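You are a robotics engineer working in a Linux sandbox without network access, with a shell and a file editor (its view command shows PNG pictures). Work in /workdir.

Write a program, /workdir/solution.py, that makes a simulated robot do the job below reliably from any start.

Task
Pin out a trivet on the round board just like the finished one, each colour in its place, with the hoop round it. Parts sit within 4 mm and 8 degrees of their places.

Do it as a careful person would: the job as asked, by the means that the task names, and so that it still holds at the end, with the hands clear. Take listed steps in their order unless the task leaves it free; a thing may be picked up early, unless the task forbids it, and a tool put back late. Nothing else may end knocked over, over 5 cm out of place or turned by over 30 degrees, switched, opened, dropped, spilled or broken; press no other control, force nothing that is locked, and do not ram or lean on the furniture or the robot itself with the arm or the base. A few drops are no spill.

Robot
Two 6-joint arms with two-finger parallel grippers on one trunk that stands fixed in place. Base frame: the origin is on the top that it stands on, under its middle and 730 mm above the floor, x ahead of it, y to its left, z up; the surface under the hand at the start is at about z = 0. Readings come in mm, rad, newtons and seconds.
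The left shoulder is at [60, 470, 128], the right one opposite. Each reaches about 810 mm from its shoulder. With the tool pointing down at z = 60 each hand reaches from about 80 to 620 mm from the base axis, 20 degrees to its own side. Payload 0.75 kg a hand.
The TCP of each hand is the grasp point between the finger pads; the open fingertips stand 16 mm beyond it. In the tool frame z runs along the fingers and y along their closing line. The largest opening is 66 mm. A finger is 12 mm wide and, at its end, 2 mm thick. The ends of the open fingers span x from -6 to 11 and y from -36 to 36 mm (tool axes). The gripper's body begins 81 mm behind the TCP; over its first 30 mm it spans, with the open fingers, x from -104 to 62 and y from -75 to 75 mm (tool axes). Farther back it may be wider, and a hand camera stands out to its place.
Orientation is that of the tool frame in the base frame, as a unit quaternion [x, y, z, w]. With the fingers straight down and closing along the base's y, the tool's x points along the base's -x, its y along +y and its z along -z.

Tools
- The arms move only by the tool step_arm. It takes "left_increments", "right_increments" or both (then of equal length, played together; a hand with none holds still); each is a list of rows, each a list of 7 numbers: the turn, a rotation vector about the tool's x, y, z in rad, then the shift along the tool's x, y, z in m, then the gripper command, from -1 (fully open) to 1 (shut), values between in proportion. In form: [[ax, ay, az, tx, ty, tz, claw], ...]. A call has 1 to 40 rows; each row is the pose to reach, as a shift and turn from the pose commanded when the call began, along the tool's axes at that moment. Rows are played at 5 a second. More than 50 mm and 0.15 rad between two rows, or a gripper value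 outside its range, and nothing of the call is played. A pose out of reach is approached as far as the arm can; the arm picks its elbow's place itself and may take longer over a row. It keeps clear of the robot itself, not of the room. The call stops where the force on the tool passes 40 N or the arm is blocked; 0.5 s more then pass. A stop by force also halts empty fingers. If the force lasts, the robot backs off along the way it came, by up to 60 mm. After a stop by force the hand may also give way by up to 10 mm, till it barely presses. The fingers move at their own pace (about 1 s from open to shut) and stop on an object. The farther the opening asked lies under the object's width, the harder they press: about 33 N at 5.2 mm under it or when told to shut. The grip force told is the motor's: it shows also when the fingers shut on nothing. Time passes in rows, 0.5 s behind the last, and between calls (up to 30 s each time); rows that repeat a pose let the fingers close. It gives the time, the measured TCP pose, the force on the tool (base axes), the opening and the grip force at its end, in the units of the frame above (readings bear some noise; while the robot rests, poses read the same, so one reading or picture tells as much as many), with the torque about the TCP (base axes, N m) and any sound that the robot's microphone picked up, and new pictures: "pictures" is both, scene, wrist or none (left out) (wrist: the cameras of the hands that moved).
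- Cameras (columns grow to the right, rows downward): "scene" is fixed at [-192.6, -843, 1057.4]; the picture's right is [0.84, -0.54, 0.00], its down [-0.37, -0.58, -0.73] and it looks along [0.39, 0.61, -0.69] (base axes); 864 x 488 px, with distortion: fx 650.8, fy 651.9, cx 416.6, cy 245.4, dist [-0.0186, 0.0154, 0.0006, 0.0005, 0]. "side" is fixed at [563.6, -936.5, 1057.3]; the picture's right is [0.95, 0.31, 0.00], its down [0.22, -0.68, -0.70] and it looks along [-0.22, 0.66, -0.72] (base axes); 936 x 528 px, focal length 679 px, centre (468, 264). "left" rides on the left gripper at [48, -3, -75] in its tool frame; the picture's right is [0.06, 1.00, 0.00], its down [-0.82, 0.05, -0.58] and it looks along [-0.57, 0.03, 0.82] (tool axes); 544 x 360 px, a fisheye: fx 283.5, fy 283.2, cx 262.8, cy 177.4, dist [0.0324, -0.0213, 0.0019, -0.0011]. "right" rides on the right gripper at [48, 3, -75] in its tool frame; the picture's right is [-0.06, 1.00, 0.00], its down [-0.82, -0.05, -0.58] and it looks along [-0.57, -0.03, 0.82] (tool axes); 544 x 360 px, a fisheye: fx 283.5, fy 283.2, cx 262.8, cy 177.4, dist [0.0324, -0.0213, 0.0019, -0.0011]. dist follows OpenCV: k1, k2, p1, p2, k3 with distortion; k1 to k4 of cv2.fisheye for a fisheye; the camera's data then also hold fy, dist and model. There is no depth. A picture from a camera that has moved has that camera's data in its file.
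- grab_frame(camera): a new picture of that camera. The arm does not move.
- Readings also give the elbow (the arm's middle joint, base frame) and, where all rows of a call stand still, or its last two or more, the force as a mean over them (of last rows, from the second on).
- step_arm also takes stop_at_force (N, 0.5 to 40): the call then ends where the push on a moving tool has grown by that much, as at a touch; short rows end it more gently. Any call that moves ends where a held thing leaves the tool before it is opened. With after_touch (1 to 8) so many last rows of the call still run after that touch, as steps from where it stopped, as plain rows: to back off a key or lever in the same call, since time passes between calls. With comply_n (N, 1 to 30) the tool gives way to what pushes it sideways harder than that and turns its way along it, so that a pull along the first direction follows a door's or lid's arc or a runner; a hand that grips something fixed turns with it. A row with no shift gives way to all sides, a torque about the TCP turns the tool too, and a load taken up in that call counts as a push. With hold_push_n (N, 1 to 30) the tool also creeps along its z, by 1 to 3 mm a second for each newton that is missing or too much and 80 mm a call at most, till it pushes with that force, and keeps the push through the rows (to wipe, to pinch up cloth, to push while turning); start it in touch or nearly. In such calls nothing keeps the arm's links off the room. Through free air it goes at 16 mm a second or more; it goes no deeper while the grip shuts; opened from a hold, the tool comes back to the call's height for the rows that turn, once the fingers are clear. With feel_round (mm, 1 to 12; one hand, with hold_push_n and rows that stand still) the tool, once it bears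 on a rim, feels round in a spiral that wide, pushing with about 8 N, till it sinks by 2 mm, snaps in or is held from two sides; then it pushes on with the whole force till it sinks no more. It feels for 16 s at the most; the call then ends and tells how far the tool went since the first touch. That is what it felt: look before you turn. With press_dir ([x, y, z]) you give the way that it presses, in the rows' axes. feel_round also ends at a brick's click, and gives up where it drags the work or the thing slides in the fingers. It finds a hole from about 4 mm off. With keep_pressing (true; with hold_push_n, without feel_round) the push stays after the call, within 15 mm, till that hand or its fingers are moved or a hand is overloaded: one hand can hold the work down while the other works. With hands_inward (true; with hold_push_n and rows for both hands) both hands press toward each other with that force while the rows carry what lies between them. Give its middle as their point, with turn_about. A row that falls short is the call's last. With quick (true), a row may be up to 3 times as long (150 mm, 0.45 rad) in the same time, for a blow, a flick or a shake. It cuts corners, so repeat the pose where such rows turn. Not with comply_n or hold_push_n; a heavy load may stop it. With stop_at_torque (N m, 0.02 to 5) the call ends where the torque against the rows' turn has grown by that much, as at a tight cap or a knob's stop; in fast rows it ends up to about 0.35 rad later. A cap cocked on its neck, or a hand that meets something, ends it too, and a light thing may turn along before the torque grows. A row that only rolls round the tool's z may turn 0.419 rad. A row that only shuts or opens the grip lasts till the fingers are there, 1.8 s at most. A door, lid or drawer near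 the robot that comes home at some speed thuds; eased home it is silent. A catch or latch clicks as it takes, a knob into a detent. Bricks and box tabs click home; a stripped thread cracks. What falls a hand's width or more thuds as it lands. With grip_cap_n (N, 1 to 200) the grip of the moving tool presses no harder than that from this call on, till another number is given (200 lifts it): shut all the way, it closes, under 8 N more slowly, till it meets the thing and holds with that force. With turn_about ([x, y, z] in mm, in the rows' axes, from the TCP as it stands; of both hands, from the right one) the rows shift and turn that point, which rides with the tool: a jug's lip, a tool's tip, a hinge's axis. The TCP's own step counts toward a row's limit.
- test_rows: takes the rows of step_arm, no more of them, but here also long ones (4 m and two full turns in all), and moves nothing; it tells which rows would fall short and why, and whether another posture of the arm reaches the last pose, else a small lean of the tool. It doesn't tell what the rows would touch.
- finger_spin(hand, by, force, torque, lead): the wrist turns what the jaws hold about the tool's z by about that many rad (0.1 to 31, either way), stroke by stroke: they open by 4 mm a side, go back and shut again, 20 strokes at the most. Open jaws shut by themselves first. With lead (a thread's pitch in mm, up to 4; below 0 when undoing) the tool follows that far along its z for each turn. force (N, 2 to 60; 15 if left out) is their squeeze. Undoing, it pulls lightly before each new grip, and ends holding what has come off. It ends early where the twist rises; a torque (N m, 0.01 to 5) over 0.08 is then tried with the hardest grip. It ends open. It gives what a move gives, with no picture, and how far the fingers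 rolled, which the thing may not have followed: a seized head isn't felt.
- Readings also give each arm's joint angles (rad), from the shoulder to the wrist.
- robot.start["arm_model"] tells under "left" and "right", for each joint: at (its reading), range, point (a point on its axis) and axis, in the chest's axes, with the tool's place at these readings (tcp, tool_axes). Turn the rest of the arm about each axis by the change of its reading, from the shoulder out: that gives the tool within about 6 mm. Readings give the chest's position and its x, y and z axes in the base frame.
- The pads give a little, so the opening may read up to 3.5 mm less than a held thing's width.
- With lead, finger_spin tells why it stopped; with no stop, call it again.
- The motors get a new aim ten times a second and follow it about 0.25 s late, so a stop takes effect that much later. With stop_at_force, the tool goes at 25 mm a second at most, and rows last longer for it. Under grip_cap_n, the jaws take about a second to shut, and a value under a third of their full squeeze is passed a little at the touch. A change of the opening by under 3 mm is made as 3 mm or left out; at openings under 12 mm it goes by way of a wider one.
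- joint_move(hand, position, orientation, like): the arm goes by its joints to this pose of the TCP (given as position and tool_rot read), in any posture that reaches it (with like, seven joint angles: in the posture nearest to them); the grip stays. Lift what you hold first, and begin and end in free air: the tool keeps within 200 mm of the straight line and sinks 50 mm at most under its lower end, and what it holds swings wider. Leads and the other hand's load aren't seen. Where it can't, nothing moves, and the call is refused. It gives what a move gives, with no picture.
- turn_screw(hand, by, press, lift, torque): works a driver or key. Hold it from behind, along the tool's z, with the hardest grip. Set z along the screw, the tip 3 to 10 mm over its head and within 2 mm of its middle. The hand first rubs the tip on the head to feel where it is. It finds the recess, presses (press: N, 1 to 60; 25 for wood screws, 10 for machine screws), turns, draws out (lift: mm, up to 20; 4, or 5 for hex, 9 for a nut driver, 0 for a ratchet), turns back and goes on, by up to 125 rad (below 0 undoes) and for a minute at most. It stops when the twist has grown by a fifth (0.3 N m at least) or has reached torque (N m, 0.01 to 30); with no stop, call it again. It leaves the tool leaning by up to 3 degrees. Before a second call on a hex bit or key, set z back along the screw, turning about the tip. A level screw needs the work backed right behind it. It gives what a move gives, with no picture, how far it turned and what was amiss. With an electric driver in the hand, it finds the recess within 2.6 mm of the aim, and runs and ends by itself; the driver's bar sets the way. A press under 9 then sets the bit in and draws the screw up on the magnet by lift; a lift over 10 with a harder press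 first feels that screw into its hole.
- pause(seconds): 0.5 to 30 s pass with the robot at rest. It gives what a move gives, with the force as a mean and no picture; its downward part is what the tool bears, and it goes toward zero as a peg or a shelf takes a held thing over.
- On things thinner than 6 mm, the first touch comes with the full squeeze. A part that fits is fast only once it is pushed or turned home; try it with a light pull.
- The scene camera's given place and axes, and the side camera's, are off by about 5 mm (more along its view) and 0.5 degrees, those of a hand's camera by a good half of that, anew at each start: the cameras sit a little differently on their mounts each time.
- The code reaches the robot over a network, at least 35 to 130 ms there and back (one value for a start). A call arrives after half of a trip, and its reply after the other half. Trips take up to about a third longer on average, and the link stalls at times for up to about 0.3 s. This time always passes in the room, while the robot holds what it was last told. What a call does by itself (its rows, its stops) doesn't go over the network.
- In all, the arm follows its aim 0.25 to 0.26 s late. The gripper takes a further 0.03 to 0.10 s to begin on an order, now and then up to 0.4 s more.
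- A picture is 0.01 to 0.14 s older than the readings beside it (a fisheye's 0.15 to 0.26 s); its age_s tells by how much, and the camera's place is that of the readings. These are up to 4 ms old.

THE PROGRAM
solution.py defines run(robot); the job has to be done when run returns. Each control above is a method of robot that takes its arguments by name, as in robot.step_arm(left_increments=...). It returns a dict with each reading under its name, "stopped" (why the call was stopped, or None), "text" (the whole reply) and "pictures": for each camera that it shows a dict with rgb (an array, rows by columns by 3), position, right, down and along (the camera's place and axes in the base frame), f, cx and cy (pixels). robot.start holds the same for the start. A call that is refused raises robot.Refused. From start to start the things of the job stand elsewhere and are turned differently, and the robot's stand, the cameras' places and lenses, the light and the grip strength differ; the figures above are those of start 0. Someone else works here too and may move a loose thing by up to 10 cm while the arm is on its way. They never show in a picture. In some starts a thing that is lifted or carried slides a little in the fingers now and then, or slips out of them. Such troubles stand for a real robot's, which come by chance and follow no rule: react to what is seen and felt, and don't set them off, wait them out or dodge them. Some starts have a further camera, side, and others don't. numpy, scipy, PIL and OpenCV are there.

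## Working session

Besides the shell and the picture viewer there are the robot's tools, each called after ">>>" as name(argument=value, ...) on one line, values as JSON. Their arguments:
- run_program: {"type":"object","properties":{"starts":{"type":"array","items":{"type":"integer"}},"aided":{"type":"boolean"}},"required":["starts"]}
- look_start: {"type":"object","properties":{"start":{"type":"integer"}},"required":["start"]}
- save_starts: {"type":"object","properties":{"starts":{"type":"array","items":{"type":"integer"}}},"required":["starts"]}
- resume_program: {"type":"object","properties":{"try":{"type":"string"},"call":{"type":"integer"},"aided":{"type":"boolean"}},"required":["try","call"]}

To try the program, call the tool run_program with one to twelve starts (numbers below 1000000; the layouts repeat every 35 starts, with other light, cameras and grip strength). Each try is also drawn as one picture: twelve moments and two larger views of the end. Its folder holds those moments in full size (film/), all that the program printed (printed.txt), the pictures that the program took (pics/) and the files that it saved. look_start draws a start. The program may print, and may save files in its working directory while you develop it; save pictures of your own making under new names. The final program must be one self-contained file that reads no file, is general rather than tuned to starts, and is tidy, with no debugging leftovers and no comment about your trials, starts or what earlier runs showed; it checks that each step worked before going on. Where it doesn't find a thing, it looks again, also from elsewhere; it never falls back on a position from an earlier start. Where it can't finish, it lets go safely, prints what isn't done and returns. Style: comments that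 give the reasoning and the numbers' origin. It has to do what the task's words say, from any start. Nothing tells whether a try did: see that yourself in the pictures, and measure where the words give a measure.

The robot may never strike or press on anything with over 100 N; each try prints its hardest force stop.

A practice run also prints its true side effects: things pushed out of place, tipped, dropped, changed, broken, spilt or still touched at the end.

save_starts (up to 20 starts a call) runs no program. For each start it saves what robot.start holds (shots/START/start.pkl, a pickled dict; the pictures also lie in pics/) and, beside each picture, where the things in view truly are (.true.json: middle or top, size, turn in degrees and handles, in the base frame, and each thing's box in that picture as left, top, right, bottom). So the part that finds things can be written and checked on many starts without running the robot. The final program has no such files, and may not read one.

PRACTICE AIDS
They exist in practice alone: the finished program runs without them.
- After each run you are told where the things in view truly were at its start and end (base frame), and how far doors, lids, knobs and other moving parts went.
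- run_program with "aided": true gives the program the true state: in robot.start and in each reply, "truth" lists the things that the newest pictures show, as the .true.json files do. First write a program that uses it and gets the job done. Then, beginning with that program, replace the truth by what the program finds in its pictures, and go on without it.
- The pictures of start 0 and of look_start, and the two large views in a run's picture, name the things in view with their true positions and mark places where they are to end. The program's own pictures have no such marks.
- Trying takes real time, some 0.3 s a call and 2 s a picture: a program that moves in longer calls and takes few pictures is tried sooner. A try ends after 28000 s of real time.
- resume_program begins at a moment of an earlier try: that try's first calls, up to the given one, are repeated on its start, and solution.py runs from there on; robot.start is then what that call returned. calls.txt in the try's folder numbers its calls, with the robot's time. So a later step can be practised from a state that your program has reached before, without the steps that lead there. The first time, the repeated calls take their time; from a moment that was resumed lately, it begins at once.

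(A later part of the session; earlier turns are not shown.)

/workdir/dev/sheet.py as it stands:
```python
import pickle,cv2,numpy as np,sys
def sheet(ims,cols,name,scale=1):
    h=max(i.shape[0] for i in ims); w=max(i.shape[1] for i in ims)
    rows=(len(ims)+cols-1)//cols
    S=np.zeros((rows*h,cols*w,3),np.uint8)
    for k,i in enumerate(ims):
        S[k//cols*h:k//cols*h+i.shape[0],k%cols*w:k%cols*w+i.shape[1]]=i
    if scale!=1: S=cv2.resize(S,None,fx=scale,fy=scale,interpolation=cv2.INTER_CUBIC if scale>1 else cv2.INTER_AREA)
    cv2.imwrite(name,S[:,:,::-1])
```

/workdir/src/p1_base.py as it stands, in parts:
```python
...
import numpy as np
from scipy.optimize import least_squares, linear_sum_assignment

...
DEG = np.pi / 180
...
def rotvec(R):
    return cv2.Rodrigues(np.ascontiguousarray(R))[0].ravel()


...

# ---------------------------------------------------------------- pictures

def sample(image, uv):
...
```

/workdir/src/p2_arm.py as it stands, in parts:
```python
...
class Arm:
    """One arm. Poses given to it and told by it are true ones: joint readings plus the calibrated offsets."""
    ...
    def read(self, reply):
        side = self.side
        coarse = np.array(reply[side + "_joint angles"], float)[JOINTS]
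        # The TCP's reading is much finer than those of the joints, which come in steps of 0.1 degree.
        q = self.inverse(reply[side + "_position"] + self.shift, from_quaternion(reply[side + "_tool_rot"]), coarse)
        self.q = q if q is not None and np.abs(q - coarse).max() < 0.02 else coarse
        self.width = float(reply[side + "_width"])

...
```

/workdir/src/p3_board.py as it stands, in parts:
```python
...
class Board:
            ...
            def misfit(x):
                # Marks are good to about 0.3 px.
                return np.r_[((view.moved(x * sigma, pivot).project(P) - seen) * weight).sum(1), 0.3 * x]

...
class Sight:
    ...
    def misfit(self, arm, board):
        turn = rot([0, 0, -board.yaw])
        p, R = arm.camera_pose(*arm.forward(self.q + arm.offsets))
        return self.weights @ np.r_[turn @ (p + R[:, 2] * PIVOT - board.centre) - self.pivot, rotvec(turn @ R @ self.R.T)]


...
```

```bash
cd /workdir; cat src/p2_arm.py; cat src/p3_board.py
```

```text
# ---------------------------------------------------------------- arms

JOINTS = [0, 1, 3, 4, 5, 6]     # the third of the seven readings belongs to no joint
# How far each joint trails its aim through friction, measured by moving it to and fro.
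FRICTION = np.array([1.3, 10.5, 7.0, 2.0, 3.0, 3.0]) * 1e-3
FULL_OPENING = 66.0
TIP = 16.0                      # the fingertips stand this far beyond the TCP
# Outline of one finger as the hand camera sees it: tool x, distance outward from the pad, tool z.
# It runs from the tip along the outer edge, round the knuckle and back along the inner edge.
FINGER_OUTLINE = np.array([[9.5, 0, 12.6], [9.5, 2.2, 12.6], [19.8, 25.7, -40], [21.5, 200, -40],
                           [-100, 200, -60], [-100, 8, -62], [-19.5, 5.3, -40], [-0.3, 0, 12.6]])


class Arm:
    """One arm. Poses given to it and told by it are true ones: joint readings plus the calibrated offsets."""

    def __init__(self, robot, side):
        self.robot, self.side = robot, side
        start = robot.start
        model = start["arm_model"][side]
        chest, axes = np.array(start["chest position"], float), np.array(start["chest axes"], float)
        self.at = np.array(model["at"])[JOINTS]
        self.limits = np.array(model["range"])[JOINTS]
        self.points = np.array(model["point"])[JOINTS] @ axes + chest
        self.axes = unit(np.array(model["axis"])[JOINTS] @ axes)
        self.tcp = np.array(model["tcp"]) @ axes + chest
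        self.tool = nearest_rotation((np.array(model["tool_axes"]) @ axes).T)
        self.shoulder = self.points[1]
        self.hand_length = norm(self.tcp - self.points[4])
        self.reach = norm(self.points[2] - self.shoulder) + norm(self.points[4] - self.points[2])
        self.offsets, self.shift = np.zeros(6), np.zeros(3)     # of the joints and of the arm's foot
        self.sights, self.calibration = [], np.zeros(15)
        self.read(start)
        self.aim = self.q.copy()            # the joints of the pose last commanded, in terms of readings
        self.bias = np.zeros(6)             # the part of aim - reading that is not friction
        self.claw = 1 - 2 * self.width / FULL_OPENING
        camera = View(start["pictures"][side] if side in start["pictures"] else
                      robot.grab_frame(camera=side)["pictures"][side])
        p, R = self.pose()
        self.mount = self.given_mount = (R.T @ (camera.p - p), R.T @ camera.R)

    # Kinematics.

    def frames(self, q):
        """The TCP, the tool's axes, and each joint's point and axis at the joint angles q."""
        R, t, points, axes = np.eye(3), self.shift, [], []
        for point, axis, angle in zip(self.points, self.axes, q - self.at):
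            points.append(R @ point + t)
            axes.append(R @ axis)
            turn = rot(axis * angle)
            R, t = R @ turn, R @ (point - turn @ point) + t
        return R @ self.tcp + t, R @ self.tool, np.array(points), np.array(axes)

    def forward(self, q):
        return self.frames(q)[:2]

    def inverse(self, p, R, q):
        """Joint angles for the pose by Newton's method from q; None where it does not converge."""
        for _ in range(40):
            p1, R1, points, axes = self.frames(q)
            error = np.r_[p - p1, rotvec(R @ R1.T)]
            if norm(error[:3]) < 0.005 and norm(error[3:]) < 3e-5:
                return q
            step = np.linalg.lstsq(np.vstack([np.cross(axes, p1 - points).T, axes.T]), error, rcond=None)[0]
            q = q + step * min(1, 0.4 / np.abs(step).max())
        return None

    def posture(self, p, R):
        """Joint angles (elbow up) that hold the pose with room to spare for corrections, or None."""
        wrist = p - R[:, 2] * self.hand_length - self.shoulder - self.shift
        if norm(wrist) > self.reach - 7:
            return None
        swing = wrap(bearing(wrist) - bearing(self.points[4] - self.shoulder))
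        q = self.at.copy()
        q[0] += swing * self.axes[0, 2]
        roll = self.forward(q)[1].T @ R
        q[5] = wrap(q[5] + np.arctan2(roll[1, 0] - roll[0, 1], roll[0, 0] + roll[1, 1]) * (self.axes[5] @ self.tool[:, 2]))
        q = self.inverse(p, R, q)
        if q is None:
            return None
        read = q - self.offsets
        # A wrist that is nearly straight (fifth joint near zero) would spin its two roll joints.
        inside = (read > self.limits[:, 0] + 0.06).all() and (read < self.limits[:, 1] - 0.06).all() and read[4] > 0.25
        return q if inside else None

    def pose(self):
        return self.forward(self.joints())

    def camera_pose(self, p, R):
        return p + R @ self.mount[0], R @ self.mount[1]

    # Readings and pictures.

    def read(self, reply):
        side = self.side
        coarse = np.array(reply[side + "_joint angles"], float)[JOINTS]
        # The TCP's reading is much finer than those of the joints, which come in steps of 0.1 degree.
        q = self.inverse(reply[side + "_position"] + self.shift, from_quaternion(reply[side + "_tool_rot"]), coarse)
        self.q = q if q is not None and np.abs(q - coarse).max() < 0.02 else coarse
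        self.width = float(reply[side + "_width"])

    def view(self, reply):
        """The hand camera's picture, placed by the calibrated arm, with the fingers marked as hidden."""
        view = View(reply["pictures"][self.side])
        view.q, view.tool = self.q.copy(), self.pose()
        view.p, view.R = self.camera_pose(*view.tool)
        share = np.linspace(0, 1, 24)[:, None, None]
        outline = (FINGER_OUTLINE * (1 - share) + np.roll(FINGER_OUTLINE, -1, 0) * share).transpose(1, 0, 2).reshape(-1, 3)
        for side in (-1, 1):
            finger = (outline + [0, self.width / 2, 0]) * [1, side, 1]
            polygon = view.pixels((finger - self.mount[0]) @ self.mount[1]).round().astype(np.int32)
            cv2.fillPoly(view.hidden, [polygon], 1)
            cv2.polylines(view.hidden, [polygon], True, 1, 7)
        return view

    def look(self):
        reply = self.robot.grab_frame(camera=self.side)
        return self.view(reply)

    # Motion.

    def play(self, aims, look=False, **options):
        """Commands these joint aims, one row each, and keeps track of where the command then stands."""
        aims = list(aims) + [aims[-1]] * (2 if look else 0)     # the picture is 0.26 s old: stand still for it
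        reply = None
        while aims:
            batch, aims = aims[:40], aims[40:]
            p0, R0 = self.forward(self.aim)
            rows = [[*map(float, rotvec(R0.T @ R)), *map(float, R0.T @ (p - p0) / 1000), float(self.claw)]
                    for p, R in map(self.forward, batch)]
            if look and not aims:
                options["pictures"] = "wrist"
            try:
                reply = self.robot.step_arm(**{self.side + "_increments": rows}, **options)
            except self.robot.Refused as refusal:
                raise Trouble(f"the {self.side} arm refused a move: {refusal}")
            self.read(reply)
            self.aim = batch[-1].copy()
            # Friction accounts for 0.03 rad at most; after a stop or a short row the command is where the arm is.
            fell_short = any("out of reach" in key for key in reply) or np.abs(self.aim - self.q).max() > 0.09
            if reply["stopped"] or fell_short:
                self.aim, self.bias = self.q.copy(), np.zeros(6)
                raise Trouble(f"the {self.side} arm was stopped: {reply['stopped'] or 'it fell short'}")
        return self.view(reply) if look else None

    def learn_bias(self, before, direction, gain):
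        """A joint that has just slid trails by its friction, and no joint trails by more: the rest is bias."""
        lag = self.aim - self.q
        slid = (self.q - before) * direction > 0.001
        self.bias += gain * slid * (lag - direction * FRICTION - self.bias)
        self.bias = np.clip(self.bias, lag - 1.3 * FRICTION - 0.002, lag + 1.3 * FRICTION + 0.002)

    @staticmethod
    def shares(length, turn):
        """Parts of the way done after each row: 28 mm or 0.11 rad a row at most, easing in and out."""
        count = int(1.35 * max(length / 28, turn / 0.11)) + 2
        pace = np.minimum(1, np.sin(np.pi * (np.arange(count) + 0.5) / count) * 1.6)
        return np.cumsum(pace) / pace.sum()

    def line(self, q, p1, R1):
        """Joint angles along the straight way from the posture q to a pose; None if it leaves the arm's reach."""
        p0, R0 = self.forward(q)
        turn, path = rotvec(R0.T @ R1), []
        for share in self.shares(norm(p1 - p0), norm(turn)):
            q = self.inverse(p0 + (p1 - p0) * share, R0 @ rot(turn * share), q)
            if q is None:
                return None
            path.append(q)
        return path

    def swing(self, q0, q1):
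        """Joint angles along the way on which all joints turn evenly; it never leaves their ranges."""
        poses = [self.forward(q) for q in np.linspace(q0, q1, 7)]
        length = max(norm(b[0] - a[0]) for a, b in zip(poses, poses[1:])) * 6
        turn = max(norm(rotvec(a[1].T @ b[1])) for a, b in zip(poses, poses[1:])) * 6
        return [q0 + (q1 - q0) * share for share in self.shares(length, turn)]

    def joints(self):
        return self.q + self.offsets

    def follow(self, path, look=False):
        """Plays a path of true joint angles; each joint is led by its friction, the way it is going."""
        if path is None:
            raise Trouble(f"the {self.side} arm cannot reach its goal")
        q = before = self.q
        aims, direction = [], np.clip((self.aim - self.q - self.bias) / FRICTION, -1, 1)
        for true in path:
            direction = np.clip(direction + (true - self.offsets - q) / 0.002, -1, 1)
            q = true - self.offsets
            aims.append(q + self.bias + direction * FRICTION)
        view = self.play(aims, look)
        self.learn_bias(before, np.trunc(direction), 0.4)
        return view

    def go(self, p, R, look=False):
        return self.follow(self.line(self.joints(), p, R), look)

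    def nudge(self, point, goal, look=False):
        """A short move of a point of the tool (tool axes) by the first three joints: the wrist sticks and jumps."""
        q = self.q.copy()
        for _ in range(3):
            p, R, points, axes = self.frames(q + self.offsets)
            at = p + R @ point
            levers = np.cross(axes[:3], at - points[:3])
            q[:3] += np.linalg.solve(levers.T, goal - at)
        before, step = self.q, q - self.q
        # A joint that has under 0.2 mm to add is left alone, as is its slack.
        direction = np.sign(step) * np.r_[np.abs(step[:3]) * norm(levers) > 0.2, 0, 0, 0]
        # The slack is taken up first; a joint that already pushes the right way keeps that push.
        first = self.aim + direction * np.maximum(0, direction * (before + self.bias - self.aim) + FRICTION)
        p, R = self.pose()
        count = int(np.clip(norm(goal - p - R @ point) / 1.1, 1, 6))    # about 5 mm a second gives the steadiest way
        view = self.play([first + step * np.abs(direction) * k / count for k in range(count + 1)], look)
        self.learn_bias(before, direction, 1.0)
        return view

    def place_of(self, point):
        p, R = self.pose()
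        return p + R @ point

    def settle(self, point, goal, across=0.5, height=0.8, tries=5):
        """Nudges until the point is that close to the goal; tells whether it got there."""
        for attempt in range(tries + 1):
            error = goal - self.place_of(point)
            if norm(error[:2]) < across and abs(error[2]) < height:
                return True
            if attempt < tries:
                self.nudge(point, goal)
        return False

    def grip(self, opening, look=False):
        """Sets the opening; 0 shuts the fingers on what is between them. They need 1 s, and up to 0.5 s to begin."""
        rows = 4 + int(abs(opening - self.width) / FULL_OPENING * 5)
        self.claw = float(np.clip(1 - 2 * opening / FULL_OPENING, -1, 1))
        return self.play([self.aim] * rows, look)


# ---------------------------------------------------------------- the round board

# The board's make, measured in hand camera pictures from many sides.
BOARD_RADIUS, BOARD_HEIGHT, BOARD_CHAMFER = 105.7, 18.0, 1.1
PIN_HEIGHT, PIN_RADIUS, PIN_CONE = 19.8, 1.5, 2.5
SIXTHS = np.arange(6) * 60 * DEG
# The centre pin, six more for rosettes and six for beads, in the board's axes.
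PINS = np.vstack([np.zeros(3), 57.15 * heading(SIXTHS + 30 * DEG), 75.2 * heading(SIXTHS)])
SCREWS = 99.6 * heading(SIXTHS) + 0.7 * UP
PIVOT = 100.0       # a camera's pose is varied about a point this far ahead of it, where the fingertips are


def ring(radius, z, count=12):
    return radius * heading(np.arange(count) * 2 * np.pi / count) + z * UP


PIN_SHAPE = np.vstack([ring(PIN_RADIUS, 0), ring(PIN_RADIUS, PIN_HEIGHT - PIN_CONE), ring(0.6, PIN_HEIGHT)])


def warmth(rgb):
    """Red against blue: about 0.27 on wood, 0 on white and below 0 on the table."""
    return (rgb[..., 0] - rgb[..., 2]) / (rgb.sum(-1) + 30)


def board_candidates(view):
    """(score, place) for the spots of the table that look most like a wooden disc of the board's size."""
    cell = 5.0
    grid = np.stack([*np.meshgrid(np.arange(0, 750, cell), np.arange(-550, 550, cell), indexing="ij")], -1)
    grid = np.dstack([grid, np.full(grid.shape[:2], BOARD_HEIGHT)])
    rgb = sample(view.visible(), view.project(grid))
    # Dark pixels are arms, which tell nothing about what lies behind them.
    wood = np.nan_to_num(np.clip((warmth(rgb) - 0.1) / 0.05, -1, 1) * (rgb.sum(-1) > 200)).astype(np.float32)
    r = np.hypot(*np.meshgrid(*[np.arange(-28, 29) * cell] * 2))
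    inside, outside = (r < BOARD_RADIUS - 6) * (0.3 + r / BOARD_RADIUS), (r > BOARD_RADIUS + 6) & (r < BOARD_RADIUS + 28)
    kernel = inside / inside.sum() - outside / outside.sum()
    score = cv2.filter2D(wood, -1, kernel.astype(np.float32) / 2, borderType=cv2.BORDER_CONSTANT)
    found = []
    for _ in range(2):
        best = np.unravel_index(score.argmax(), score.shape)
        found.append((float(score[best]), grid[best]))
        score[norm(grid - grid[best]) < BOARD_RADIUS] = -1
    return found


class Board:
    """The round board: the middle of its top, and its turn."""

    def __init__(self, centre, yaw=0.0):
        self.centre, self.yaw = np.array(centre, float), yaw

    def world(self, local):
        return self.centre + local @ rot([0, 0, self.yaw]).T

    def rim_marks(self, view, image, reach):
        """Points of the rim with the pixel where wood gives way to table, up to reach pixels from where expected."""
        out = heading(np.arange(0, 360, 2) * DEG)
        # Where the board's side faces the camera its outline is the foot, which lies in shade and counts for less.
        foot = out @ (view.p - self.centre) > BOARD_RADIUS
        P = self.centre + out * BOARD_RADIUS - np.where(foot, BOARD_HEIGHT, BOARD_CHAMFER)[:, None] * UP
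        uv = view.project(P)
        along = unit(view.project(P + 0.1 * np.cross(UP, out)) - uv)
        normal = along[:, ::-1] * [1, -1]
        normal *= np.sign(((view.project(P + out) - uv) * normal).sum(1))[:, None]
        steps = np.arange(-reach - 3, reach + 3.01, 0.5)
        line = uv[:, None] + normal[:, None] * steps[:, None]
        rgb = np.mean([sample(image, line + k * along[:, None]) for k in (-1.5, 0, 1.5)], 0)
        red = rgb[..., 0] - rgb[..., 2]
        at, _ = peaks(np.nan_to_num(red[:, 4:-8] - red[:, 8:-4]))
        rows, k = np.arange(len(P)), at.round().astype(int)
        inner, outer = rgb[rows, k], rgb[rows, k + 12]
        good = (warmth(inner) > 0.1) & (warmth(outer) < warmth(inner) - 0.15) & (outer.sum(1) > 150)
        seen = uv + normal * (at / 2 - reach)[:, None]
        return [(P[good], seen[good], normal[good] * np.where(foot, 0.15, 0.5)[good, None])]

    @staticmethod
    def brass(view):
        """High on the pins: they are darker than the wood in blue more than in red, which the grain is not."""
        return 0.5 * np.log(view.rgb[..., 0] + 15) - np.log(view.rgb[..., 2] + 15)

    def pin_marks(self, view, brass, reach, pins):
        """The middle of each of these pins, with the pixel where a drawing of the pin matches best."""
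        marks = []
        for foot in self.world(PINS[pins]):
            outline = view.project(foot + PIN_SHAPE)
            low, high = np.floor(outline.min(0) - 3).astype(int), np.ceil(outline.max(0) + 4).astype(int)
            if (low < reach).any() or (high + reach > brass.shape[::-1]).any():
                continue
            drawing = np.zeros((high - low)[::-1] * 4, np.uint8)
            hull = cv2.convexHull(((outline - low + 0.5) * 4 - 0.5).astype(np.float32))
            cv2.fillConvexPoly(drawing, (hull * 16).round().astype(np.int32), 255, cv2.LINE_8, 4)
            drawing = cv2.resize(drawing.astype(np.float32), tuple(map(int, high - low)), interpolation=cv2.INTER_AREA)
            drawing = cv2.GaussianBlur(drawing, (0, 0), 0.9)
            if view.hidden[low[1]:high[1], low[0]:high[0]][drawing > 1].any():
                continue
            match = cv2.matchTemplate(brass[low[1] - reach:high[1] + reach, low[0] - reach:high[0] + reach],
                                      drawing, cv2.TM_CCOEFF_NORMED)
            y, x = np.unravel_index(match.argmax(), match.shape)
            if match[y, x] < 0.72 or not (0 < x < 2 * reach and 0 < y < 2 * reach):
                continue
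            m = match[y - 1:y + 2, x - 1:x + 2].astype(float)
            twist = (m[2, 2] + m[0, 0] - m[0, 2] - m[2, 0]) / 4
            bend = np.array([[m[1, 2] + m[1, 0] - 2 * m[1, 1], twist], [twist, m[2, 1] + m[0, 1] - 2 * m[1, 1]]])
            fine = np.linalg.lstsq(bend, [(m[1, 0] - m[1, 2]) / 2, (m[0, 1] - m[2, 1]) / 2], rcond=None)[0]
            middle = foot + UP * PIN_HEIGHT / 2
            marks.append(point_mark(middle, view.project(middle) + np.clip(fine, -1, 1) + [x - reach, y - reach], 1.0))
        return marks

    def screw_marks(self, view, image):
        """Each screw head in view, with the middle of its grey patch in the wood."""
        steps = np.arange(-4.5, 4.51, 0.25)
        patch = np.stack([*np.meshgrid(steps, steps), np.zeros((len(steps),) * 2)], -1)
        patch = patch[norm(patch) < 4.5]
        marks = []
        for screw in self.world(SCREWS):
            rgb = sample(image, view.project(screw + patch))
            if not np.isfinite(rgb).all():
                continue
            grey = -warmth(rgb)
            low, high = np.percentile(grey, [15, 85])
            weight = np.clip((grey - low) / (high - low + 1e-6), 0.3, 0.7) - 0.3
            if high - low > 0.08 and weight[norm(patch) > 4.1].mean() < 0.08:
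                marks.append(point_mark(screw, view.project(screw + weight @ patch / weight.sum()), 0.6))
        return marks

    def locate_camera(self, view, reaches, spread, pins=slice(None)):
        """The view with its camera's pose refitted to rim, pins and screws, and how many pins and screws it used.

        reaches: the search width in pixels of each round; spread: how far off (mm, rad) the pose may be.
        """
        image, brass, step, spots = view.visible(), self.brass(view), np.zeros(6), []
        sigma = np.repeat(spread, 3)
        pivot = view.p + view.R[:, 2] * PIVOT
        for reach in reaches:
            now = view.moved(step, pivot)
            spots = self.pin_marks(now, brass, reach + 2, pins) if reach <= 10 else []
            spots += self.screw_marks(now, image) if reach <= 3 else []
            P, seen, weight = map(np.concatenate, zip(*self.rim_marks(now, image, reach), *spots))

            def misfit(x):
                # Marks are good to about 0.3 px.
                return np.r_[((view.moved(x * sigma, pivot).project(P) - seen) * weight).sum(1), 0.3 * x]

            fit = least_squares(misfit, step / sigma, loss="soft_l1", f_scale=0.4, max_nfev=15)
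            step = fit.x * sigma
        view = view.moved(step, pivot)
        view.covariance = np.linalg.inv(fit.jac.T @ fit.jac / 0.3 ** 2) * np.outer(sigma, sigma)
        return view, sum(norm(view.project(P[0]) - seen[0]) < 1.2 for P, seen, _ in spots)

    def turn_seen(self, view):
        """The turn, within 30 degrees of its own, at which the pins show best in this view."""
        brass = self.brass(view)
        ridge = cv2.GaussianBlur(brass, (0, 0), 1.5) - cv2.GaussianBlur(brass, (0, 0), 6)
        ridge[cv2.dilate(view.hidden, np.ones((13, 13), np.uint8)) > 0] = 0
        ridge = cv2.dilate(np.clip(ridge, 0, 0.15), np.ones((5, 5), np.uint8))
        turns = np.arange(-30, 30) * DEG
        P = np.array([Board(self.centre, self.yaw + turn).world(PINS[1:]) for turn in turns]) + UP * PIN_HEIGHT / 2
        return turns[np.nan_to_num(sample(ridge, view.project(P))).sum(1).argmax()]


def point_mark(point, pixel, weight):
    return np.array([point, point]), np.array([pixel, pixel]), np.eye(2) * weight


class Sight:
    """A hand camera's pose in the board's axes, with the joint readings that go with it."""

    def __init__(self, view, board):
        turn = rot([0, 0, board.yaw])
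        self.q, self.R = view.q, turn.T @ view.R
        self.pivot = turn.T @ (view.p - board.centre) + self.R[:, 2] * PIVOT
        both = np.kron(np.eye(2), turn)
        # The gears' play adds about 0.3 mm and 1.5 mrad to the doubt that the picture leaves.
        doubt = both.T @ view.covariance @ both + np.diag([0.3] * 3 + [0.0015] * 3) ** 2
        self.weights = np.linalg.cholesky(np.linalg.inv(doubt)).T

    def misfit(self, arm, board):
        turn = rot([0, 0, -board.yaw])
        p, R = arm.camera_pose(*arm.forward(self.q + arm.offsets))
        return self.weights @ np.r_[turn @ (p + R[:, 2] * PIVOT - board.centre) - self.pivot, rotvec(turn @ R @ self.R.T)]


def calibrate(arms, board):
    """Fits the arms' joint offsets, feet and camera mounts, and the board's place, to the arms' sights of it."""
    # Expected sizes: joints off by some degrees, the foot by some mm, the camera by 3 mm and 0.3 degrees.
    sigma = np.r_[[4 * DEG] * 6, 6, 6, 2, [3.0] * 3, [0.35 * DEG] * 3]
    arms = [arm for arm in arms if arm.sights]

    def misfit(x):
        board.centre, board.yaw = np.r_[x[:2], BOARD_HEIGHT], x[2] / 100
        for arm, own in zip(arms, x[3:].reshape(-1, len(sigma))):
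            arm.calibration, (arm.offsets, arm.shift, shift, turn) = own.copy(), np.split(own * sigma, [6, 9, 12])
            arm.mount = (arm.given_mount[0] + shift, rot(turn) @ arm.given_mount[1])
        return np.concatenate([sight.misfit(arm, board) for arm in arms for sight in arm.sights] + [x[3:]])

    start = np.concatenate([board.centre[:2], [board.yaw * 100]] + [arm.calibration for arm in arms])
    misfit(least_squares(misfit, start, loss="soft_l1", f_scale=2.0, max_nfev=12).x)
```

```bash
cd /workdir; cat dev/recal.py; echo ------; cat dev/t4.py; echo ------; cat dev/lib.py; echo -----; cat dev/exp3.py; echo -----; cat dev/exp4.py; echo ----; cat dev/logwrap.py; echo ----; cat dev/x_parts.py; echo; cat dev/replay.py
```

```text
exec(open('dev/lib.py').read())
class R: pass
OUT={}
for run in sorted(glob.glob('runs/008_*')):
    log,notes=pickle.load(open(run+'/log.pkl','rb')); r=R(); r.start=log[0][2]
    c=[n[2] for n in notes if n[1]=='calib'][0]; board=Board(*c['board']); board.centre[2]=18; arms={}
    t=time.time()
    for side,key in(('left','L'),('right','R')):
        a=arms[side]=Arm(r,side); a.offsets,a.mount=c[key]
        for i,tag,kw in notes:
            if tag in('cal','survey') and kw['side']==side:
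                v=mkview(kw['view']); v.p,v.R=a.camera_pose(*a.forward(v.q+a.offsets))
                w,n=board.locate_camera(v,(10,5,3,3),(8,1.5*DEG))
                if n>=7: a.sights.append(Sight(w,board))
    calibrate(arms.values(),board)
    V=[]
    for i,tag,kw in notes:
        if 'view' in kw:
            a=arms[kw['side']]; rep=log[i][2]
            if 'left_position' in rep: a.read(rep)
            else: a.read(log[i-1][2])
            v=a.view(rep); d=dict(v.__dict__,rgb=v.rgb.astype(np.uint8),width=a.width)
            V.append(dict(kw,tag=tag,view=d,all=rep.get('truth')))
    OUT[run[9:]]=dict(V=V,board=(board.centre,board.yaw),T0=c['T0'],mount={s:a.mount for s,a in arms.items()})
    print(run,board.centre,f'{board.yaw/DEG:.2f}',*[f'{a.shift} {a.mount[0]} {np.sqrt(np.mean([s.misfit(a,board)**2 for s in a.sights])):.2f}' for a in arms.values()],f'{time.time()-t:.1f}')
pickle.dump(OUT,open('dev/O.pkl','wb'))
------
exec(open('dev/lib.py').read())
O=pickle.load(open('dev/O.pkl','rb'))
SEG=[(1,0,.05,.75),(2,3,.25,.75),(3,4,.05,.8)]
def pts(F,w,dt=0):
    o=[]
    for s in(-1,1):
        for a,b,t0,t1 in SEG:
            t=np.linspace(t0,t1,12)[:,None]+dt*(1 if a!=1 else -1)*-s; Q=F[a]*(1-t)+F[b]*t; Q[:,1]=s*(Q[:,1]+w/2); o.append(Q)
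    return np.concatenate(o)
def meas(c,Rm,pm,F,w,W):
    uv=c.pixels((pts(F,w)-pm)@Rm); t=unit(c.pixels((pts(F,w,1e-3)-pm)@Rm)-uv); n=np.c_[t[:,1],-t[:,0]]
    s=np.arange(-W-1,W+1.01,.5); f=cv2.GaussianBlur(c.rgb.mean(2),(0,0),.7)
    pr=np.mean([sample(f,uv[:,None]+n[:,None]*s[:,None]+k*t[:,None]) for k in(-1,0,1)],0)
    at,top=peaks(np.nan_to_num(pr[:,4:]-pr[:,:-4])); return uv+n*(at/2-W)[:,None],n,top>20
F=np.array([[19.8,25.7,-40],[9.46,2.19,12.6],[9.46,0,12.6],[-.3,0,12.6],[-19.5,5.33,-40]])+[-1.5,0,2.5]
for k,o in O.items():
    for side in('left','right'):
        pk,Rm=o['mount'][side]; res=[]
        for v in [v for v in o['V'] if v['side']==side and v['tag']=='cal'][:5]:
            c=mkview(v['view']); pm=pk.copy()
            for W in(12,6,3):
                u,n,ok=meas(c,Rm,pm,F,66,W); pm=least_squares(lambda p:(((c.pixels((pts(F,66)-p)@Rm)-u)*n).sum(1))[ok],pm,loss='soft_l1',f_scale=.3).x
            res.append(pm)
        print(k,side,np.mean(res,0)-pk,np.std(res,0))
------
import sys,pickle,time,glob,json,os; sys.path.insert(0,'/workdir/dev')
from sheet import sheet
for f in sorted(glob.glob('/workdir/src/p[1-9]*.py')): exec(compile(open(f).read(),f,'exec'))
np.set_printoptions(precision=2,suppress=True,linewidth=200)
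def mkview(d):
    v=object.__new__(View); v.__dict__.update(d); v.rgb=v.rgb.astype(np.float32); return v
def crop(v,P,size=200,k=2,im=None):
    im=v.rgb if im is None else im
    u=v.project(P); M=np.array([[k,0,size*k/2-k*u[0]],[0,k,size*k/2-k*u[1]]])
    return np.clip(cv2.warpAffine(im,M,(size*k,size*k),flags=cv2.INTER_CUBIC),0,255).astype(np.uint8)
-----
np.set_printoptions(precision=2,suppress=True,linewidth=200)
def park(arm):
    sg=np.sign(arm.shoulder[1]); p,R=arm.pose()
    sw(arm,np.array([260,sg*480,220.]),pointing(0))
def sw(arm,p,R,look=False): return arm.follow(arm.swing(arm.joints(),arm.posture(p,R)),look)
def sight(arm,board,view,first):
    b=Board(board.centre,board.yaw)
    if first:
        c=min(board_candidates(view),key=lambda s:norm(s[1]-board.centre)); b.centre=c[1].copy()
    view,_=b.locate_camera(view,(25,15),(15,3*DEG))
    b.yaw+=b.turn_seen(view)
    view,n=b.locate_camera(view,(10,5,3,3),(15,5*DEG))
    T=rot([0,0,b.yaw])
    return n,(view.q,T.T@(view.p-b.centre),T.T@view.R)
CAL=[(0,0,0,210),(50,10,0,140),(50,30,10,110),(0,30,-10,170),(-50,25,0,100),(-50,-5,10,150),(0,10,-10,80),(15,-10,0,110)]
def cal(t,arm,board,sights):
    az=bearing(board.centre-arm.shoulder); sg=np.sign(arm.shoulder[1])
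    for yaw,tilt,roll,d in CAL:
        R=pointing(az-sg*yaw*DEG*(1 if yaw>0 else .6),tilt*DEG,roll*DEG); p=board.centre-R@unit([-.4,0,.9])*d
        if arm.posture(p,R) is None: print('skip',yaw,tilt); continue
        v=sw(arm,p,R,True)
        n,s=sight(arm,board,v,not sights[arm])
        if n>=6: sights[arm].append(s)
        rms=calibrate(sights,board)
        print(arm.side,n,f'{rms:.2f}',board.centre,f'{board.yaw/DEG:.2f}',arm.offsets/DEG,arm.mount[0],'err',arm.pose()[0]-p)
        t.note('cal',view=v)
def above(arm,z):
    p,R=arm.pose(); return (np.r_[p[:2],z],R)
def truth(t,name,near):
    c=[x for x in t.truth if name in x['name']]
    if not c: return None
    x=min(c,key=lambda x:norm(np.array(x['centre'])-near)); return x
def tr(t,name,near):
    x=truth(t,name,near); return x and (x['centre'],x['tilt'])
def carry(t,arm,board,name,kind,c,R,pin,bare,depth,opening,off=(0,0,0)):
    g=np.array([3,0,depth]); half={'rosette':3,'bead':7.5}[kind]
    sw(arm,np.r_[(c-R@g)[:2],110],R); arm.grip(opening)
    v=arm.go(c-R@g+UP*45,R,look=True)
    c1,a1,n,res=xfit(kind,c,UP,v,np.eye(3),[5,5,2,.02,.02,.02],(14,8,4,3)); t.note('rest',view=v,name=name,c=c1,truth=truth(t,name,c)); print(name,'truth',c,'seen',c1,n,f'{res:.2f}')
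    arm.go(c1-R@g+UP*18,R); arm.settle(g,c1+UP*16,1,2); v=arm.look()
    c1,a1,n,res=xfit(kind,c1,UP,v,np.eye(3),[5,5,2,.02,.02,.02]); t.note('rest',view=v,name=name,c=c1,truth=truth(t,name,c)); print('  seen',c1,n,f'{res:.2f}')
    arm.nudge(g,c1+UP*1); arm.settle(g,c1,.8,.8); print('  at',arm.place_of(g)-c1)
    v=arm.grip(0,look=True); p,Rt=arm.pose(); hold=(Rt.T@(c1-p),Rt.T@UP); print('  width',arm.width,'hold',hold[0],tr(t,name,c)); t.note('held',view=v,name=name,hold=hold,truth=truth(t,name,c))
    arm.nudge(g,c1+UP*14)
    def held(v,hold):
        p,Rt=v.tool; c,a,n,res=xfit(kind,p+Rt@hold[0],Rt@hold[1],v,Rt,[2,2,2,.03,.06,.03]); hold=(Rt.T@(c-p),Rt.T@a)
        t.note('held',view=v,name=name,hold=hold,truth=truth(t,name,c)); print('  hold',hold[0],hold[1],n,f'{res:.2f}',c,tr(t,name,c),arm.width); return hold
    v=arm.go(*above(arm,100),look=True); hold=held(v,hold)
    foot=board.world(PINS[pin]); pt=hold[0]-hold[1]*half
    sw(arm,foot+UP*70-R@pt,R); v=arm.go(foot+UP*40-R@pt,R,look=True)
    shift=np.zeros(3)
    for h in (25,24):
        hold=held(v,hold); pt=hold[0]-hold[1]*half; p,Rt=v.tool; v.cover(p+Rt@hold[0]+SHAPE[kind]@turn_between(UP,Rt@hold[1]).T,3)
        for k in range(13):
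            if k not in bare: v.cover(board.world(PINS[k])+SHAPE['rosette' if k<7 else 'bead']+UP*(3 if k<7 else 7.5),3)
        v2,n=board.locate_camera(v,(5,3),(1,.25*DEG),bare); shift=v.p+v.R@(v2.R.T@(foot+UP*20-v2.p))-foot-UP*20
        print('  shift',shift,n,'now',arm.place_of(pt)-foot-shift)
        if h==25:
            ok=arm.settle(pt,foot+shift+off+UP*h); v=arm.look()
    for h in (15,8):
        v=arm.nudge(pt,foot+shift+off+UP*h,look=True); print('  down',h,arm.place_of(pt)-foot-shift,t.log[-1][2][arm.side+'_contact_force']); held(v,hold)
    v=arm.grip(arm.width+9,look=True); print('  released',tr(t,name,foot),foot)
    arm.nudge(pt,foot+UP*30); v=arm.go(*above(arm,100),look=True); t.note('placed',view=v,name=name,c=foot+UP*half,truth=truth(t,name,foot)); print('  placed',tr(t,name,foot))
    bare.remove(pin)
def run(robot):
    t=Tap(robot)
    try:
        T0=t.truth; L,Rt=Arm(t,'left'),Arm(t,'right')
        park(Rt); park(L)
        r=t.grab_frame(camera='scene'); T0=T0+[x for x in t.truth if x not in T0]
        board=Board(board_candidates(View(r['pictures']['scene']))[0][1]); print(board.centre)
        sights={L:[],Rt:[]}
        cal(t,Rt,board,sights); park(Rt); cal(t,L,board,sights)
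        t.note('calib',board=(board.centre,board.yaw),L=(L.offsets,L.mount),R=(Rt.offsets,Rt.mount))
        # touch test
        R=pointing(-60*DEG); spot=board.world(np.array([0,30,0.])); L.grip(0); tip=np.array([3,0,16.])
        sw(L,spot+UP*70,R); L.go(spot+UP*26,R); L.settle(tip,spot+UP*5); z=[]
        for k in range(12):
            L.nudge(tip,L.place_of(tip)*[0,0,1]+spot*[1,1,0]-UP*1.2); z.append(L.place_of(tip)[2]-spot[2])
        print('touch',np.array(z),t.log[-1][2]['left_contact_force']); t.note('touch',view=L.look())
        L.go(*above(L,100))
        bare=list(range(13))
        for name,near,pin,yaw,off in (('red rosette',[222,256,25],3,-30,(0,0,0)),('black rosette',[310,212,25],1,-110,(1.5,0,0)),('cream rosette',[222,344,25],5,-40,(0,0,0)),('striped rosette',[398,344,25],0,-60,(0,2.5,0))):
            x=min([x for x in T0 if x['name']==name],key=lambda x:norm(np.array(x['centre'])-near))
            carry(t,L,board,name,'rosette',np.array(x['centre'],float),pointing(yaw*DEG,10*DEG),pin,bare,10.,66,np.array(off))
        park(L)
        for name,near,pin,yaw in (('green bead',[256,-270,8],10,30),('cream bead',[144,-56,8],11,60)):
            x=min([x for x in T0 if x['name']==name],key=lambda x:norm(np.array(x['centre'])-near))
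            carry(t,Rt,board,name,'bead',np.array(x['centre'],float),pointing(yaw*DEG,10*DEG),pin,bare,12.,40)
    finally: t.save()
-----
np.set_printoptions(precision=2,suppress=True,linewidth=200)
def park(arm):
    sg=np.sign(arm.shoulder[1]); p,R=arm.pose()
    sw(arm,np.array([260,sg*480,220.]),pointing(0))
def sw(arm,p,R,look=False): return arm.follow(arm.swing(arm.joints(),arm.posture(p,R)),look)
def sight(arm,board,view,first):
    b=Board(board.centre,board.yaw)
    if first:
        c=min(board_candidates(view),key=lambda s:norm(s[1]-board.centre)); b.centre=c[1].copy()
    view,_=b.locate_camera(view,(25,15),(15,3*DEG))
    b.yaw+=b.turn_seen(view)
    view,n=b.locate_camera(view,(10,5,3,3),(15,5*DEG))
    T=rot([0,0,b.yaw])
    return n,(view.q,T.T@(view.p-b.centre),T.T@view.R)
CAL=[(0,0,0,210),(50,10,0,140),(50,30,10,110),(0,30,-10,170),(-50,25,0,100),(-50,-5,10,150),(0,10,-10,80),(15,-10,0,110)]
def cal(t,arm,board,sights):
    az=bearing(board.centre-arm.shoulder); sg=np.sign(arm.shoulder[1])
    for yaw,tilt,roll,d in CAL:
        R=pointing(az-sg*yaw*DEG*(1 if yaw>0 else .6),tilt*DEG,roll*DEG); p=board.centre-R@unit([-.4,0,.9])*d
        if arm.posture(p,R) is None: print('skip',yaw,tilt); continue
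        v=sw(arm,p,R,True)
        n,s=sight(arm,board,v,not sights[arm])
        if n>=6: sights[arm].append(s)
        rms=calibrate(sights,board)
        if d==110 and yaw==15: print(arm.side,n,f'{rms:.2f}',board.centre,f'{board.yaw/DEG:.2f}',arm.offsets/DEG,arm.mount[0],'err',arm.pose()[0]-p)
        t.note('cal',view=v,side=arm.side)
def above(arm,z):
    p,R=arm.pose(); return (np.r_[p[:2],z],R)
def truth(t,name,near):
    c=[x for x in t.truth if name in x['name']]
    if not c: return None
    x=min(c,key=lambda x:norm(np.array(x['centre'])-near)); return x
def tr(t,name,near):
    x=truth(t,name,near); return x and (x['centre'],x['tilt'])

def shot(t,arm,p,R,tag,**kw):
    q=arm.posture(p,R)
    if q is None: print('unreachable',tag,p); return None
    path=arm.swing(arm.joints(),q)
    p0,R0=arm.forward(arm.aim); p1,R1=arm.forward(q-arm.offsets)
    v=arm.follow(path,True); t.note(tag,view=v,side=arm.side,**kw); return v
def azi(arm,p): return bearing(p-arm.shoulder)
def run(robot):
    t=Tap(robot)
    try:
        T0=list(t.truth); L,Rt=Arm(t,'left'),Arm(t,'right')
        park(Rt); park(L)
        r=t.grab_frame(camera='scene'); T0+=[x for x in t.truth if x not in T0]
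        board=Board(board_candidates(View(r['pictures']['scene']))[0][1])
        sights={L:[],Rt:[]}
        for arm in (Rt,L):
            cal(t,arm,board,sights); sg=-np.sign(arm.shoulder[1])
            for az,r_,z,tilt in ((70,380,300,-5),(40,400,300,-5),(10,400,300,-5),(0,200,300,-10),(55,200,300,0),(105,220,300,-10),(62,220,130,20),(50,330,110,25),(75,300,200,5)):
                if arm is L and az in(10,0): continue
                shot(t,arm,arm.shoulder*[1,1,0]+heading(sg*az*DEG)*r_+UP*z,pointing(sg*az*DEG,tilt*DEG),'survey')
                T0+=[x for x in t.truth if not any(y['name']==x['name'] and norm(np.array(x['centre'])-y['centre'])<8 for y in T0)]
            st=np.array([x for x in T0 if 'finished' in x['name']][0]['centre'],float)
            for yaw,tilt in ((sg*15,25),(sg*35,35)):
                R=pointing(yaw*DEG,tilt*DEG); shot(t,arm,st-R@unit([-.36,0,.93])*260,R,'stand')
            park(arm)
        t.note('calib',board=(board.centre,board.yaw),L=(L.offsets,L.mount),R=(Rt.offsets,Rt.mount),T0=T0)
        for x in T0:
            c=np.array(x['centre'],float)
            if 'rosette' in x['name'] and (c[1]>330 or 'cream' in x['name'] or c[1]<260):
                R=pointing(azi(L,c)-.3,10*DEG); shot(t,L,c-R@[3,0,10]+UP*35,R,'rest',truth=x)
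        park(L); n=0
        for x in T0:
            c=np.array(x['centre'],float)
            if 'hoop' in x['name']:
                R=pointing(azi(Rt,c),0); shot(t,Rt,c-R@unit([-.3,0,.95])*200,R,'rest',truth=x)
                for sg in(1,-1): shot(t,Rt,c+sg*R[:,1]*89.5+UP*50,R,'rest',truth=x)
                park(Rt)
            if 'bead' not in x['name'] or norm(c[:2])<170 or norm(c[:2]-st[:2])<260 or not 200<norm(c[:2]-Rt.shoulder[:2])<540: continue
            R=pointing(azi(Rt,c),10*DEG); g=np.array([3,0,10.])
            shot(t,Rt,c-R@g+UP*110,R,'rest',truth=x); Rt.grip(40); shot(t,Rt,c-R@g+UP*45,R,'rest',truth=x)
            if x['tilt']>5 or c[2]>10 or n>=2: Rt.grip(66); Rt.go(*above(Rt,130)); continue
            n+=1; c[2]=7.5
            c1,_,_,_=xfit('bead',c,UP,Rt.look(),np.eye(3),[5,5,.1,.01,.01,.01],(14,8,4,3))
            Rt.go(c1-R@g+UP*5,R); Rt.settle(g,c1,.8,.8); t.note('rest',view=Rt.look(),side='right',truth=x)
            def held(v): t.note('held',view=v,side='right',truth=truth(t,x['name'],Rt.pose()[0]),c1=c1)
            held(Rt.grip(0,True)); held(Rt.go(*above(Rt,90),look=True)); print(x['name'],c,c1,Rt.width)
            foot=board.world(PINS[10+n]); sw(Rt,foot+UP*80,R); held(Rt.go(foot+UP*47,R,look=True))
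            if n==1:
                for rows in (1,4,12):
                    E=[]
                    for k in range(5):
                        Rt.nudge(g,foot+UP*60); Rt.nudge(g,foot+UP*52)
                        for j in range(3):
                            goal=Rt.place_of(g)-UP*4; Rt.nudge(g,goal,rows=rows); E.append(Rt.place_of(g)-goal)
                    print('rows',rows,'mean',np.mean(E,0),'sd',np.std(E,0),'max',norm(np.array(E)[:,:2]).max())
            Rt.go(foot+UP*80,R); held(sw(Rt,c1-R@g+UP*80,R,True)); Rt.go(c1-R@g+UP*5,R); Rt.settle(g,c1+UP,2,1); Rt.grip(30); Rt.go(*above(Rt,130)); Rt.grip(66)
    finally: t.save()
----
import pickle,time
class Tap:
    """dev only: records every call"""
    def __init__(s,robot): s._r=robot; s.start=robot.start; s.Refused=robot.Refused; s.log=[('start',{},robot.start)]; s.notes=[]; s.truth=robot.start.get('truth')
    def __getattr__(s,n):
        f=getattr(s._r,n)
        def call(**kw):
            try: r=f(**kw)
            except s.Refused as e: s.log.append((n,kw,{'refused':str(e)})); raise
            s.log.append((n,kw,r))
            if 'truth' in r and r.get('pictures'): s.truth=r['truth']
            return r
        return call
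    def note(s,tag,**kw):
        if 'view' in kw: kw['view']={k:(v.astype(np.uint8) if k=='rgb' else v.copy() if k=='hidden' else v) for k,v in kw['view'].__dict__.items()}
        s.notes.append((len(s.log)-1,tag,kw))
    def save(s): pickle.dump((s.log,s.notes),open('log.pkl','wb'))
----
PROFILE={'rosette':[(25,-3),(26.6,-2.2),(27.3,-.8),(27.3,.8),(26.6,2.2),(25,3)],
         'bead':[(6.3,-7.5),(7.9,-5.8),(9,-3),(9.3,0),(9,3),(7.9,5.8),(6.3,7.5)]}
SHAPE={k:np.vstack([ring(r,z,72) for r,z in v]) for k,v in PROFILE.items()}
def xsil(kind,c,a,view,n=60):
    P=SHAPE[kind]@turn_between(UP,a).T
    d=unit(c-view.p); u=unit(np.cross(d,view.R[:,1])); e=ring(1,0,n)[:,:2]@np.array([u,np.cross(d,u)])
    Q=P+c-view.p
    return P[((Q@e.T)/(Q@d)[:,None]).argmax(0)],e
def xfit(kind,c,a,view,axes,sig,reaches=(8,4,3)):
    im=view.visible(); x=np.zeros(6); sig=np.array(sig,float)
    def un(x): y=x*sig; return c+axes@y[:3],rot(axes@y[3:])
    for w in reaches:
        c1,T=un(x); P,e=xsil(kind,c1,T@a,view); uv=view.project(c1+P); n=unit(view.project(c1+P+e)-uv); t=n[:,::-1]*[1,-1]
        s=np.arange(-w-1.5,w+1.51,.5)
        pr=np.sqrt(np.mean([sample(im,uv[:,None]+n[:,None]*s[:,None]+k*t[:,None]) for k in(-1.5,0,1.5)],0))
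        g=norm(pr[:,6:]-pr[:,:-6]); ok=np.isfinite(g).all(1); at,top=peaks(np.nan_to_num(g)); ok&=top>0.8
        seen=uv+n*(at/2-w)[:,None]; P0=P@T
        def fn(x):
            c2,T2=un(x); return np.r_[((view.project(c2+P0@T2.T)-seen)*n).sum(1)[ok],x*.5]
        o=least_squares(fn,x,loss='soft_l1',f_scale=.5); x=o.x
    c1,T=un(x)
    return c1,T@a,int(ok.sum()),float(np.median(abs(o.fun)))

import pickle,numpy as np
class Done(BaseException): pass
class Fake:
    class Refused(Exception): pass
    def __init__(s,path,check=True):
        s.log,s.notes=pickle.load(open(path,'rb')); s.start=s.log[0][2]; s.i=0; s.check=check; s.off=None
    def __getattr__(s,n):
        def call(**kw):
            s.i+=1
            if s.i>=len(s.log): raise Done('end of log')
            m,k0,r=s.log[s.i]
            if m!=n or set(k0)!=set(kw): raise Done(f'diverged at {s.i}: {n} {list(kw)} vs {m} {list(k0)}')
            for k in kw:
                if 'incr' in k and s.off is None and (len(kw[k])!=len(k0[k]) or np.abs(np.array(kw[k])-k0[k]).max()>1e-3): s.off=s.i; print('rows differ from call',s.i)
            if 'refused' in r: raise s.Refused(r['refused'])
            return r
        return call
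```

```bash
cd /workdir; python - <<'E'
import re
s=open('src/p1_base.py').read()
s=s.replace("from scipy.optimize import least_squares, linear_sum_assignment","from scipy.optimize import linear_sum_assignment")
s=s.replace('''# ---------------------------------------------------------------- pictures
''','''def solve(misfit, x, scale, rounds=5):
    """Least squares by Gauss and Newton from x; a misfit beyond scale counts for less.

    Returns x, its information matrix and the misfits.
    """
    for _ in range(rounds):
        error = misfit(x)
        slopes = np.array([misfit(x + step) - error for step in np.eye(len(x)) * 1e-4]).T / 1e-4
        step = np.zeros(len(x))
        for _ in range(8):
            weighted = slopes.T / np.hypot(1, (error + slopes @ step) / scale) ** 1.5
            information = weighted @ slopes + 1e-9 * np.eye(len(x))
            step = np.linalg.solve(information, -weighted @ error)
        x = x + step
        if np.abs(step).max() < 0.01:
            break
    return x, information, misfit(x)


# ---------------------------------------------------------------- pictures
''')
open('src/p1_base.py','w').write(s)
s=open('src/p3_board.py').read()
s=s.replace('''            fit = least_squares(misfit, step / sigma, loss="soft_l1", f_scale=0.4, max_nfev=15)
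            step = fit.x * sigma
''','''            x, information, _ = solve(misfit, step / sigma, 0.5, 3)
            step = x * sigma
''').replace("np.linalg.inv(fit.jac.T @ fit.jac / 0.3 ** 2)","np.linalg.inv(information / 0.3 ** 2)")
s=s.replace('''    misfit(least_squares(misfit, start, loss="soft_l1", f_scale=2.0, max_nfev=12).x)''','''    solve(misfit, start, 3.0)''')
open('src/p3_board.py','w').write(s)
E
sed -i 's/^import sys,pickle/from scipy.optimize import least_squares\nimport sys,pickle/' dev/lib.py; cat dev/c4.py; python dev/recal.py
```

```text
exec(open("dev/c3.py").read().rsplit("if __name__",1)[0])
for run in sorted(glob.glob('runs/008_*')):
    log,notes=pickle.load(open(run+'/log.pkl','rb')); d=D[run[-8:],'right']; r=R(); r.start=d['start']; a=Arm(r,'right')
    H=[n[2] for n in notes if n[1]=='held']; H=[H[i:i+4] for i in range(0,len(H),4)]
    for name,tags,sb,sag in(('cal',('cal',),0,0),('cal+base',('cal',),1,0),('all',('cal','survey'),0,0),('all+base',('cal','survey'),1,0),('all+base+sag',('cal','survey'),1,1)):
        V=[v for v in d['V'] if v['tag'] in tags]
        for v in V: v['W']=np.linalg.cholesky(np.linalg.inv(np.linalg.inv(v['H'])+np.diag([.3]*3+[.0015]*3)**2)).T
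        sig=np.r_[[.07]*6,[3]*3,[.006]*3,[.015*sag]*6,[0]*18,np.array([6*sb,6*sb,1.5*sb,.01*sb])]; use=sig>0
        def Y(x): y=np.zeros(40); y[use]=x*sig[use]; return y
        s=least_squares(lambda x:np.concatenate([v['W']@res2(a,v,Y(x),d['board']) for v in V]+[x]),np.zeros(use.sum()),loss='soft_l1',f_scale=2); y=Y(s.x)
        def tool(q):
            q=q+y[:6]; p,Rt=a.forward(q+y[12:18]*grav(a,q)); T=rot([0,0,-y[39]]); return T@(p-d['board']-y[36:39])+d['board'],T@Rt
        out=[]
        for h in H:
            if h[2]['truth'] is None or h[2]['truth']['centre'][2]<30: continue
            p,Rt=tool(h[2]['view']['q']); g=Rt.T@(np.array(h[2]['truth']['centre'])-p)
            e=[tool(x['view']['q']) for x in h]
            out.append(f"{h[0]['truth']['centre'][:2]} {(e[0][0]+e[0][1]@g-h[0]['truth']['centre']+[0,0,.5]).round(1)} {(e[1][0]+e[1][1]@g-h[1]['truth']['centre'])[2]:.1f} {(e[3][0]+e[3][1]@g-h[3]['truth']['centre'])[2]:.1f}")
        print(run[-3:],name.ljust(13),f'{s.cost:.0f}',y[6:9].round(1),' | '.join(out))
runs/008_start109 [273.41  41.    18.  ] 0.33 [ 0.08 -1.72  0.22] [ 45.03  -1.11 -69.75] 0.82 [-0.08  1.72  1.13] [ 48.74   2.37 -79.34] 0.82 1.4
runs/008_start17 [332.7   39.88  18.  ] 0.04 [ 0.02  0.71 -0.18] [ 43.89  -2.88 -74.34] 0.94 [-0.02 -0.71  0.05] [ 46.05   3.01 -73.44] 0.96 1.2
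runs/008_start20 [279.71  36.42  18.  ] -0.52 [-0.13 -1.7   0.35] [ 48.92  -0.14 -75.44] 0.70 [0.13 1.7  1.  ] [ 48.64   5.26 -77.8 ] 0.83 1.4
runs/008_start7 [287.32  33.7   18.  ] -1.10 [-0.09 -2.29 -0.14] [ 46.04  -2.83 -71.61] 1.00 [ 0.09  2.29 -0.03] [ 43.91   2.89 -74.2 ] 0.76 1.2
```

```bash
cd /workdir; python dev/t4.py; python - <<'E'
exec(open('dev/lib.py').read())
for run in sorted(glob.glob('runs/008_*')):
    log,notes=pickle.load(open(run+'/log.pkl','rb'))
    class R: pass
    r=R(); r.start=log[0][2]
    for s in('left','right'): a=Arm(r,s); print(run,s,a.given_mount[0],rotvec(a.given_mount[1])/DEG)
E
```

```text
start109 left [-0.   -0.09 -0.96] [0.01 0.01 0.01]
start109 right [-0.66  0.01 -1.14] [0.04 0.02 0.12]
start17 left [-0.03 -0.12 -0.88] [0.01 0.01 0.04]
start17 right [ 0.08  0.07 -0.82] [0.04 0.02 0.05]
start20 left [-0.05  0.2  -1.17] [0.02 0.01 0.02]
start20 right [-0.46 -0.17 -1.24] [0.01 0.01 0.04]
start7 left [-0.11 -0.06 -1.41] [0.01 0.01 0.02]
start7 right [-0.6  -0.2  -1.07] [0.08 0.04 0.06]
runs/008_start109 left [ 48.1   -1.7  -74.64] [-28.   -26.63  83.61]
runs/008_start109 right [ 48.09   2.33 -75.66] [-26.8  -28.62  90.25]
runs/008_start17 left [ 47.84  -4.35 -74.25] [-28.12 -26.45  83.54]
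runs/008_start17 right [ 46.65   3.33 -75.96] [-26.92 -28.46  90.2 ]
runs/008_start20 left [ 46.55  -2.45 -74.65] [-27.94 -26.43  83.67]
runs/008_start20 right [ 48.37   3.16 -75.92] [-26.79 -28.61  90.14]
runs/008_start7 left [ 46.75  -3.95 -74.76] [-28.09 -26.36  83.63]
runs/008_start7 right [ 47.48   3.56 -75.84] [-26.91 -28.48  90.19]
```

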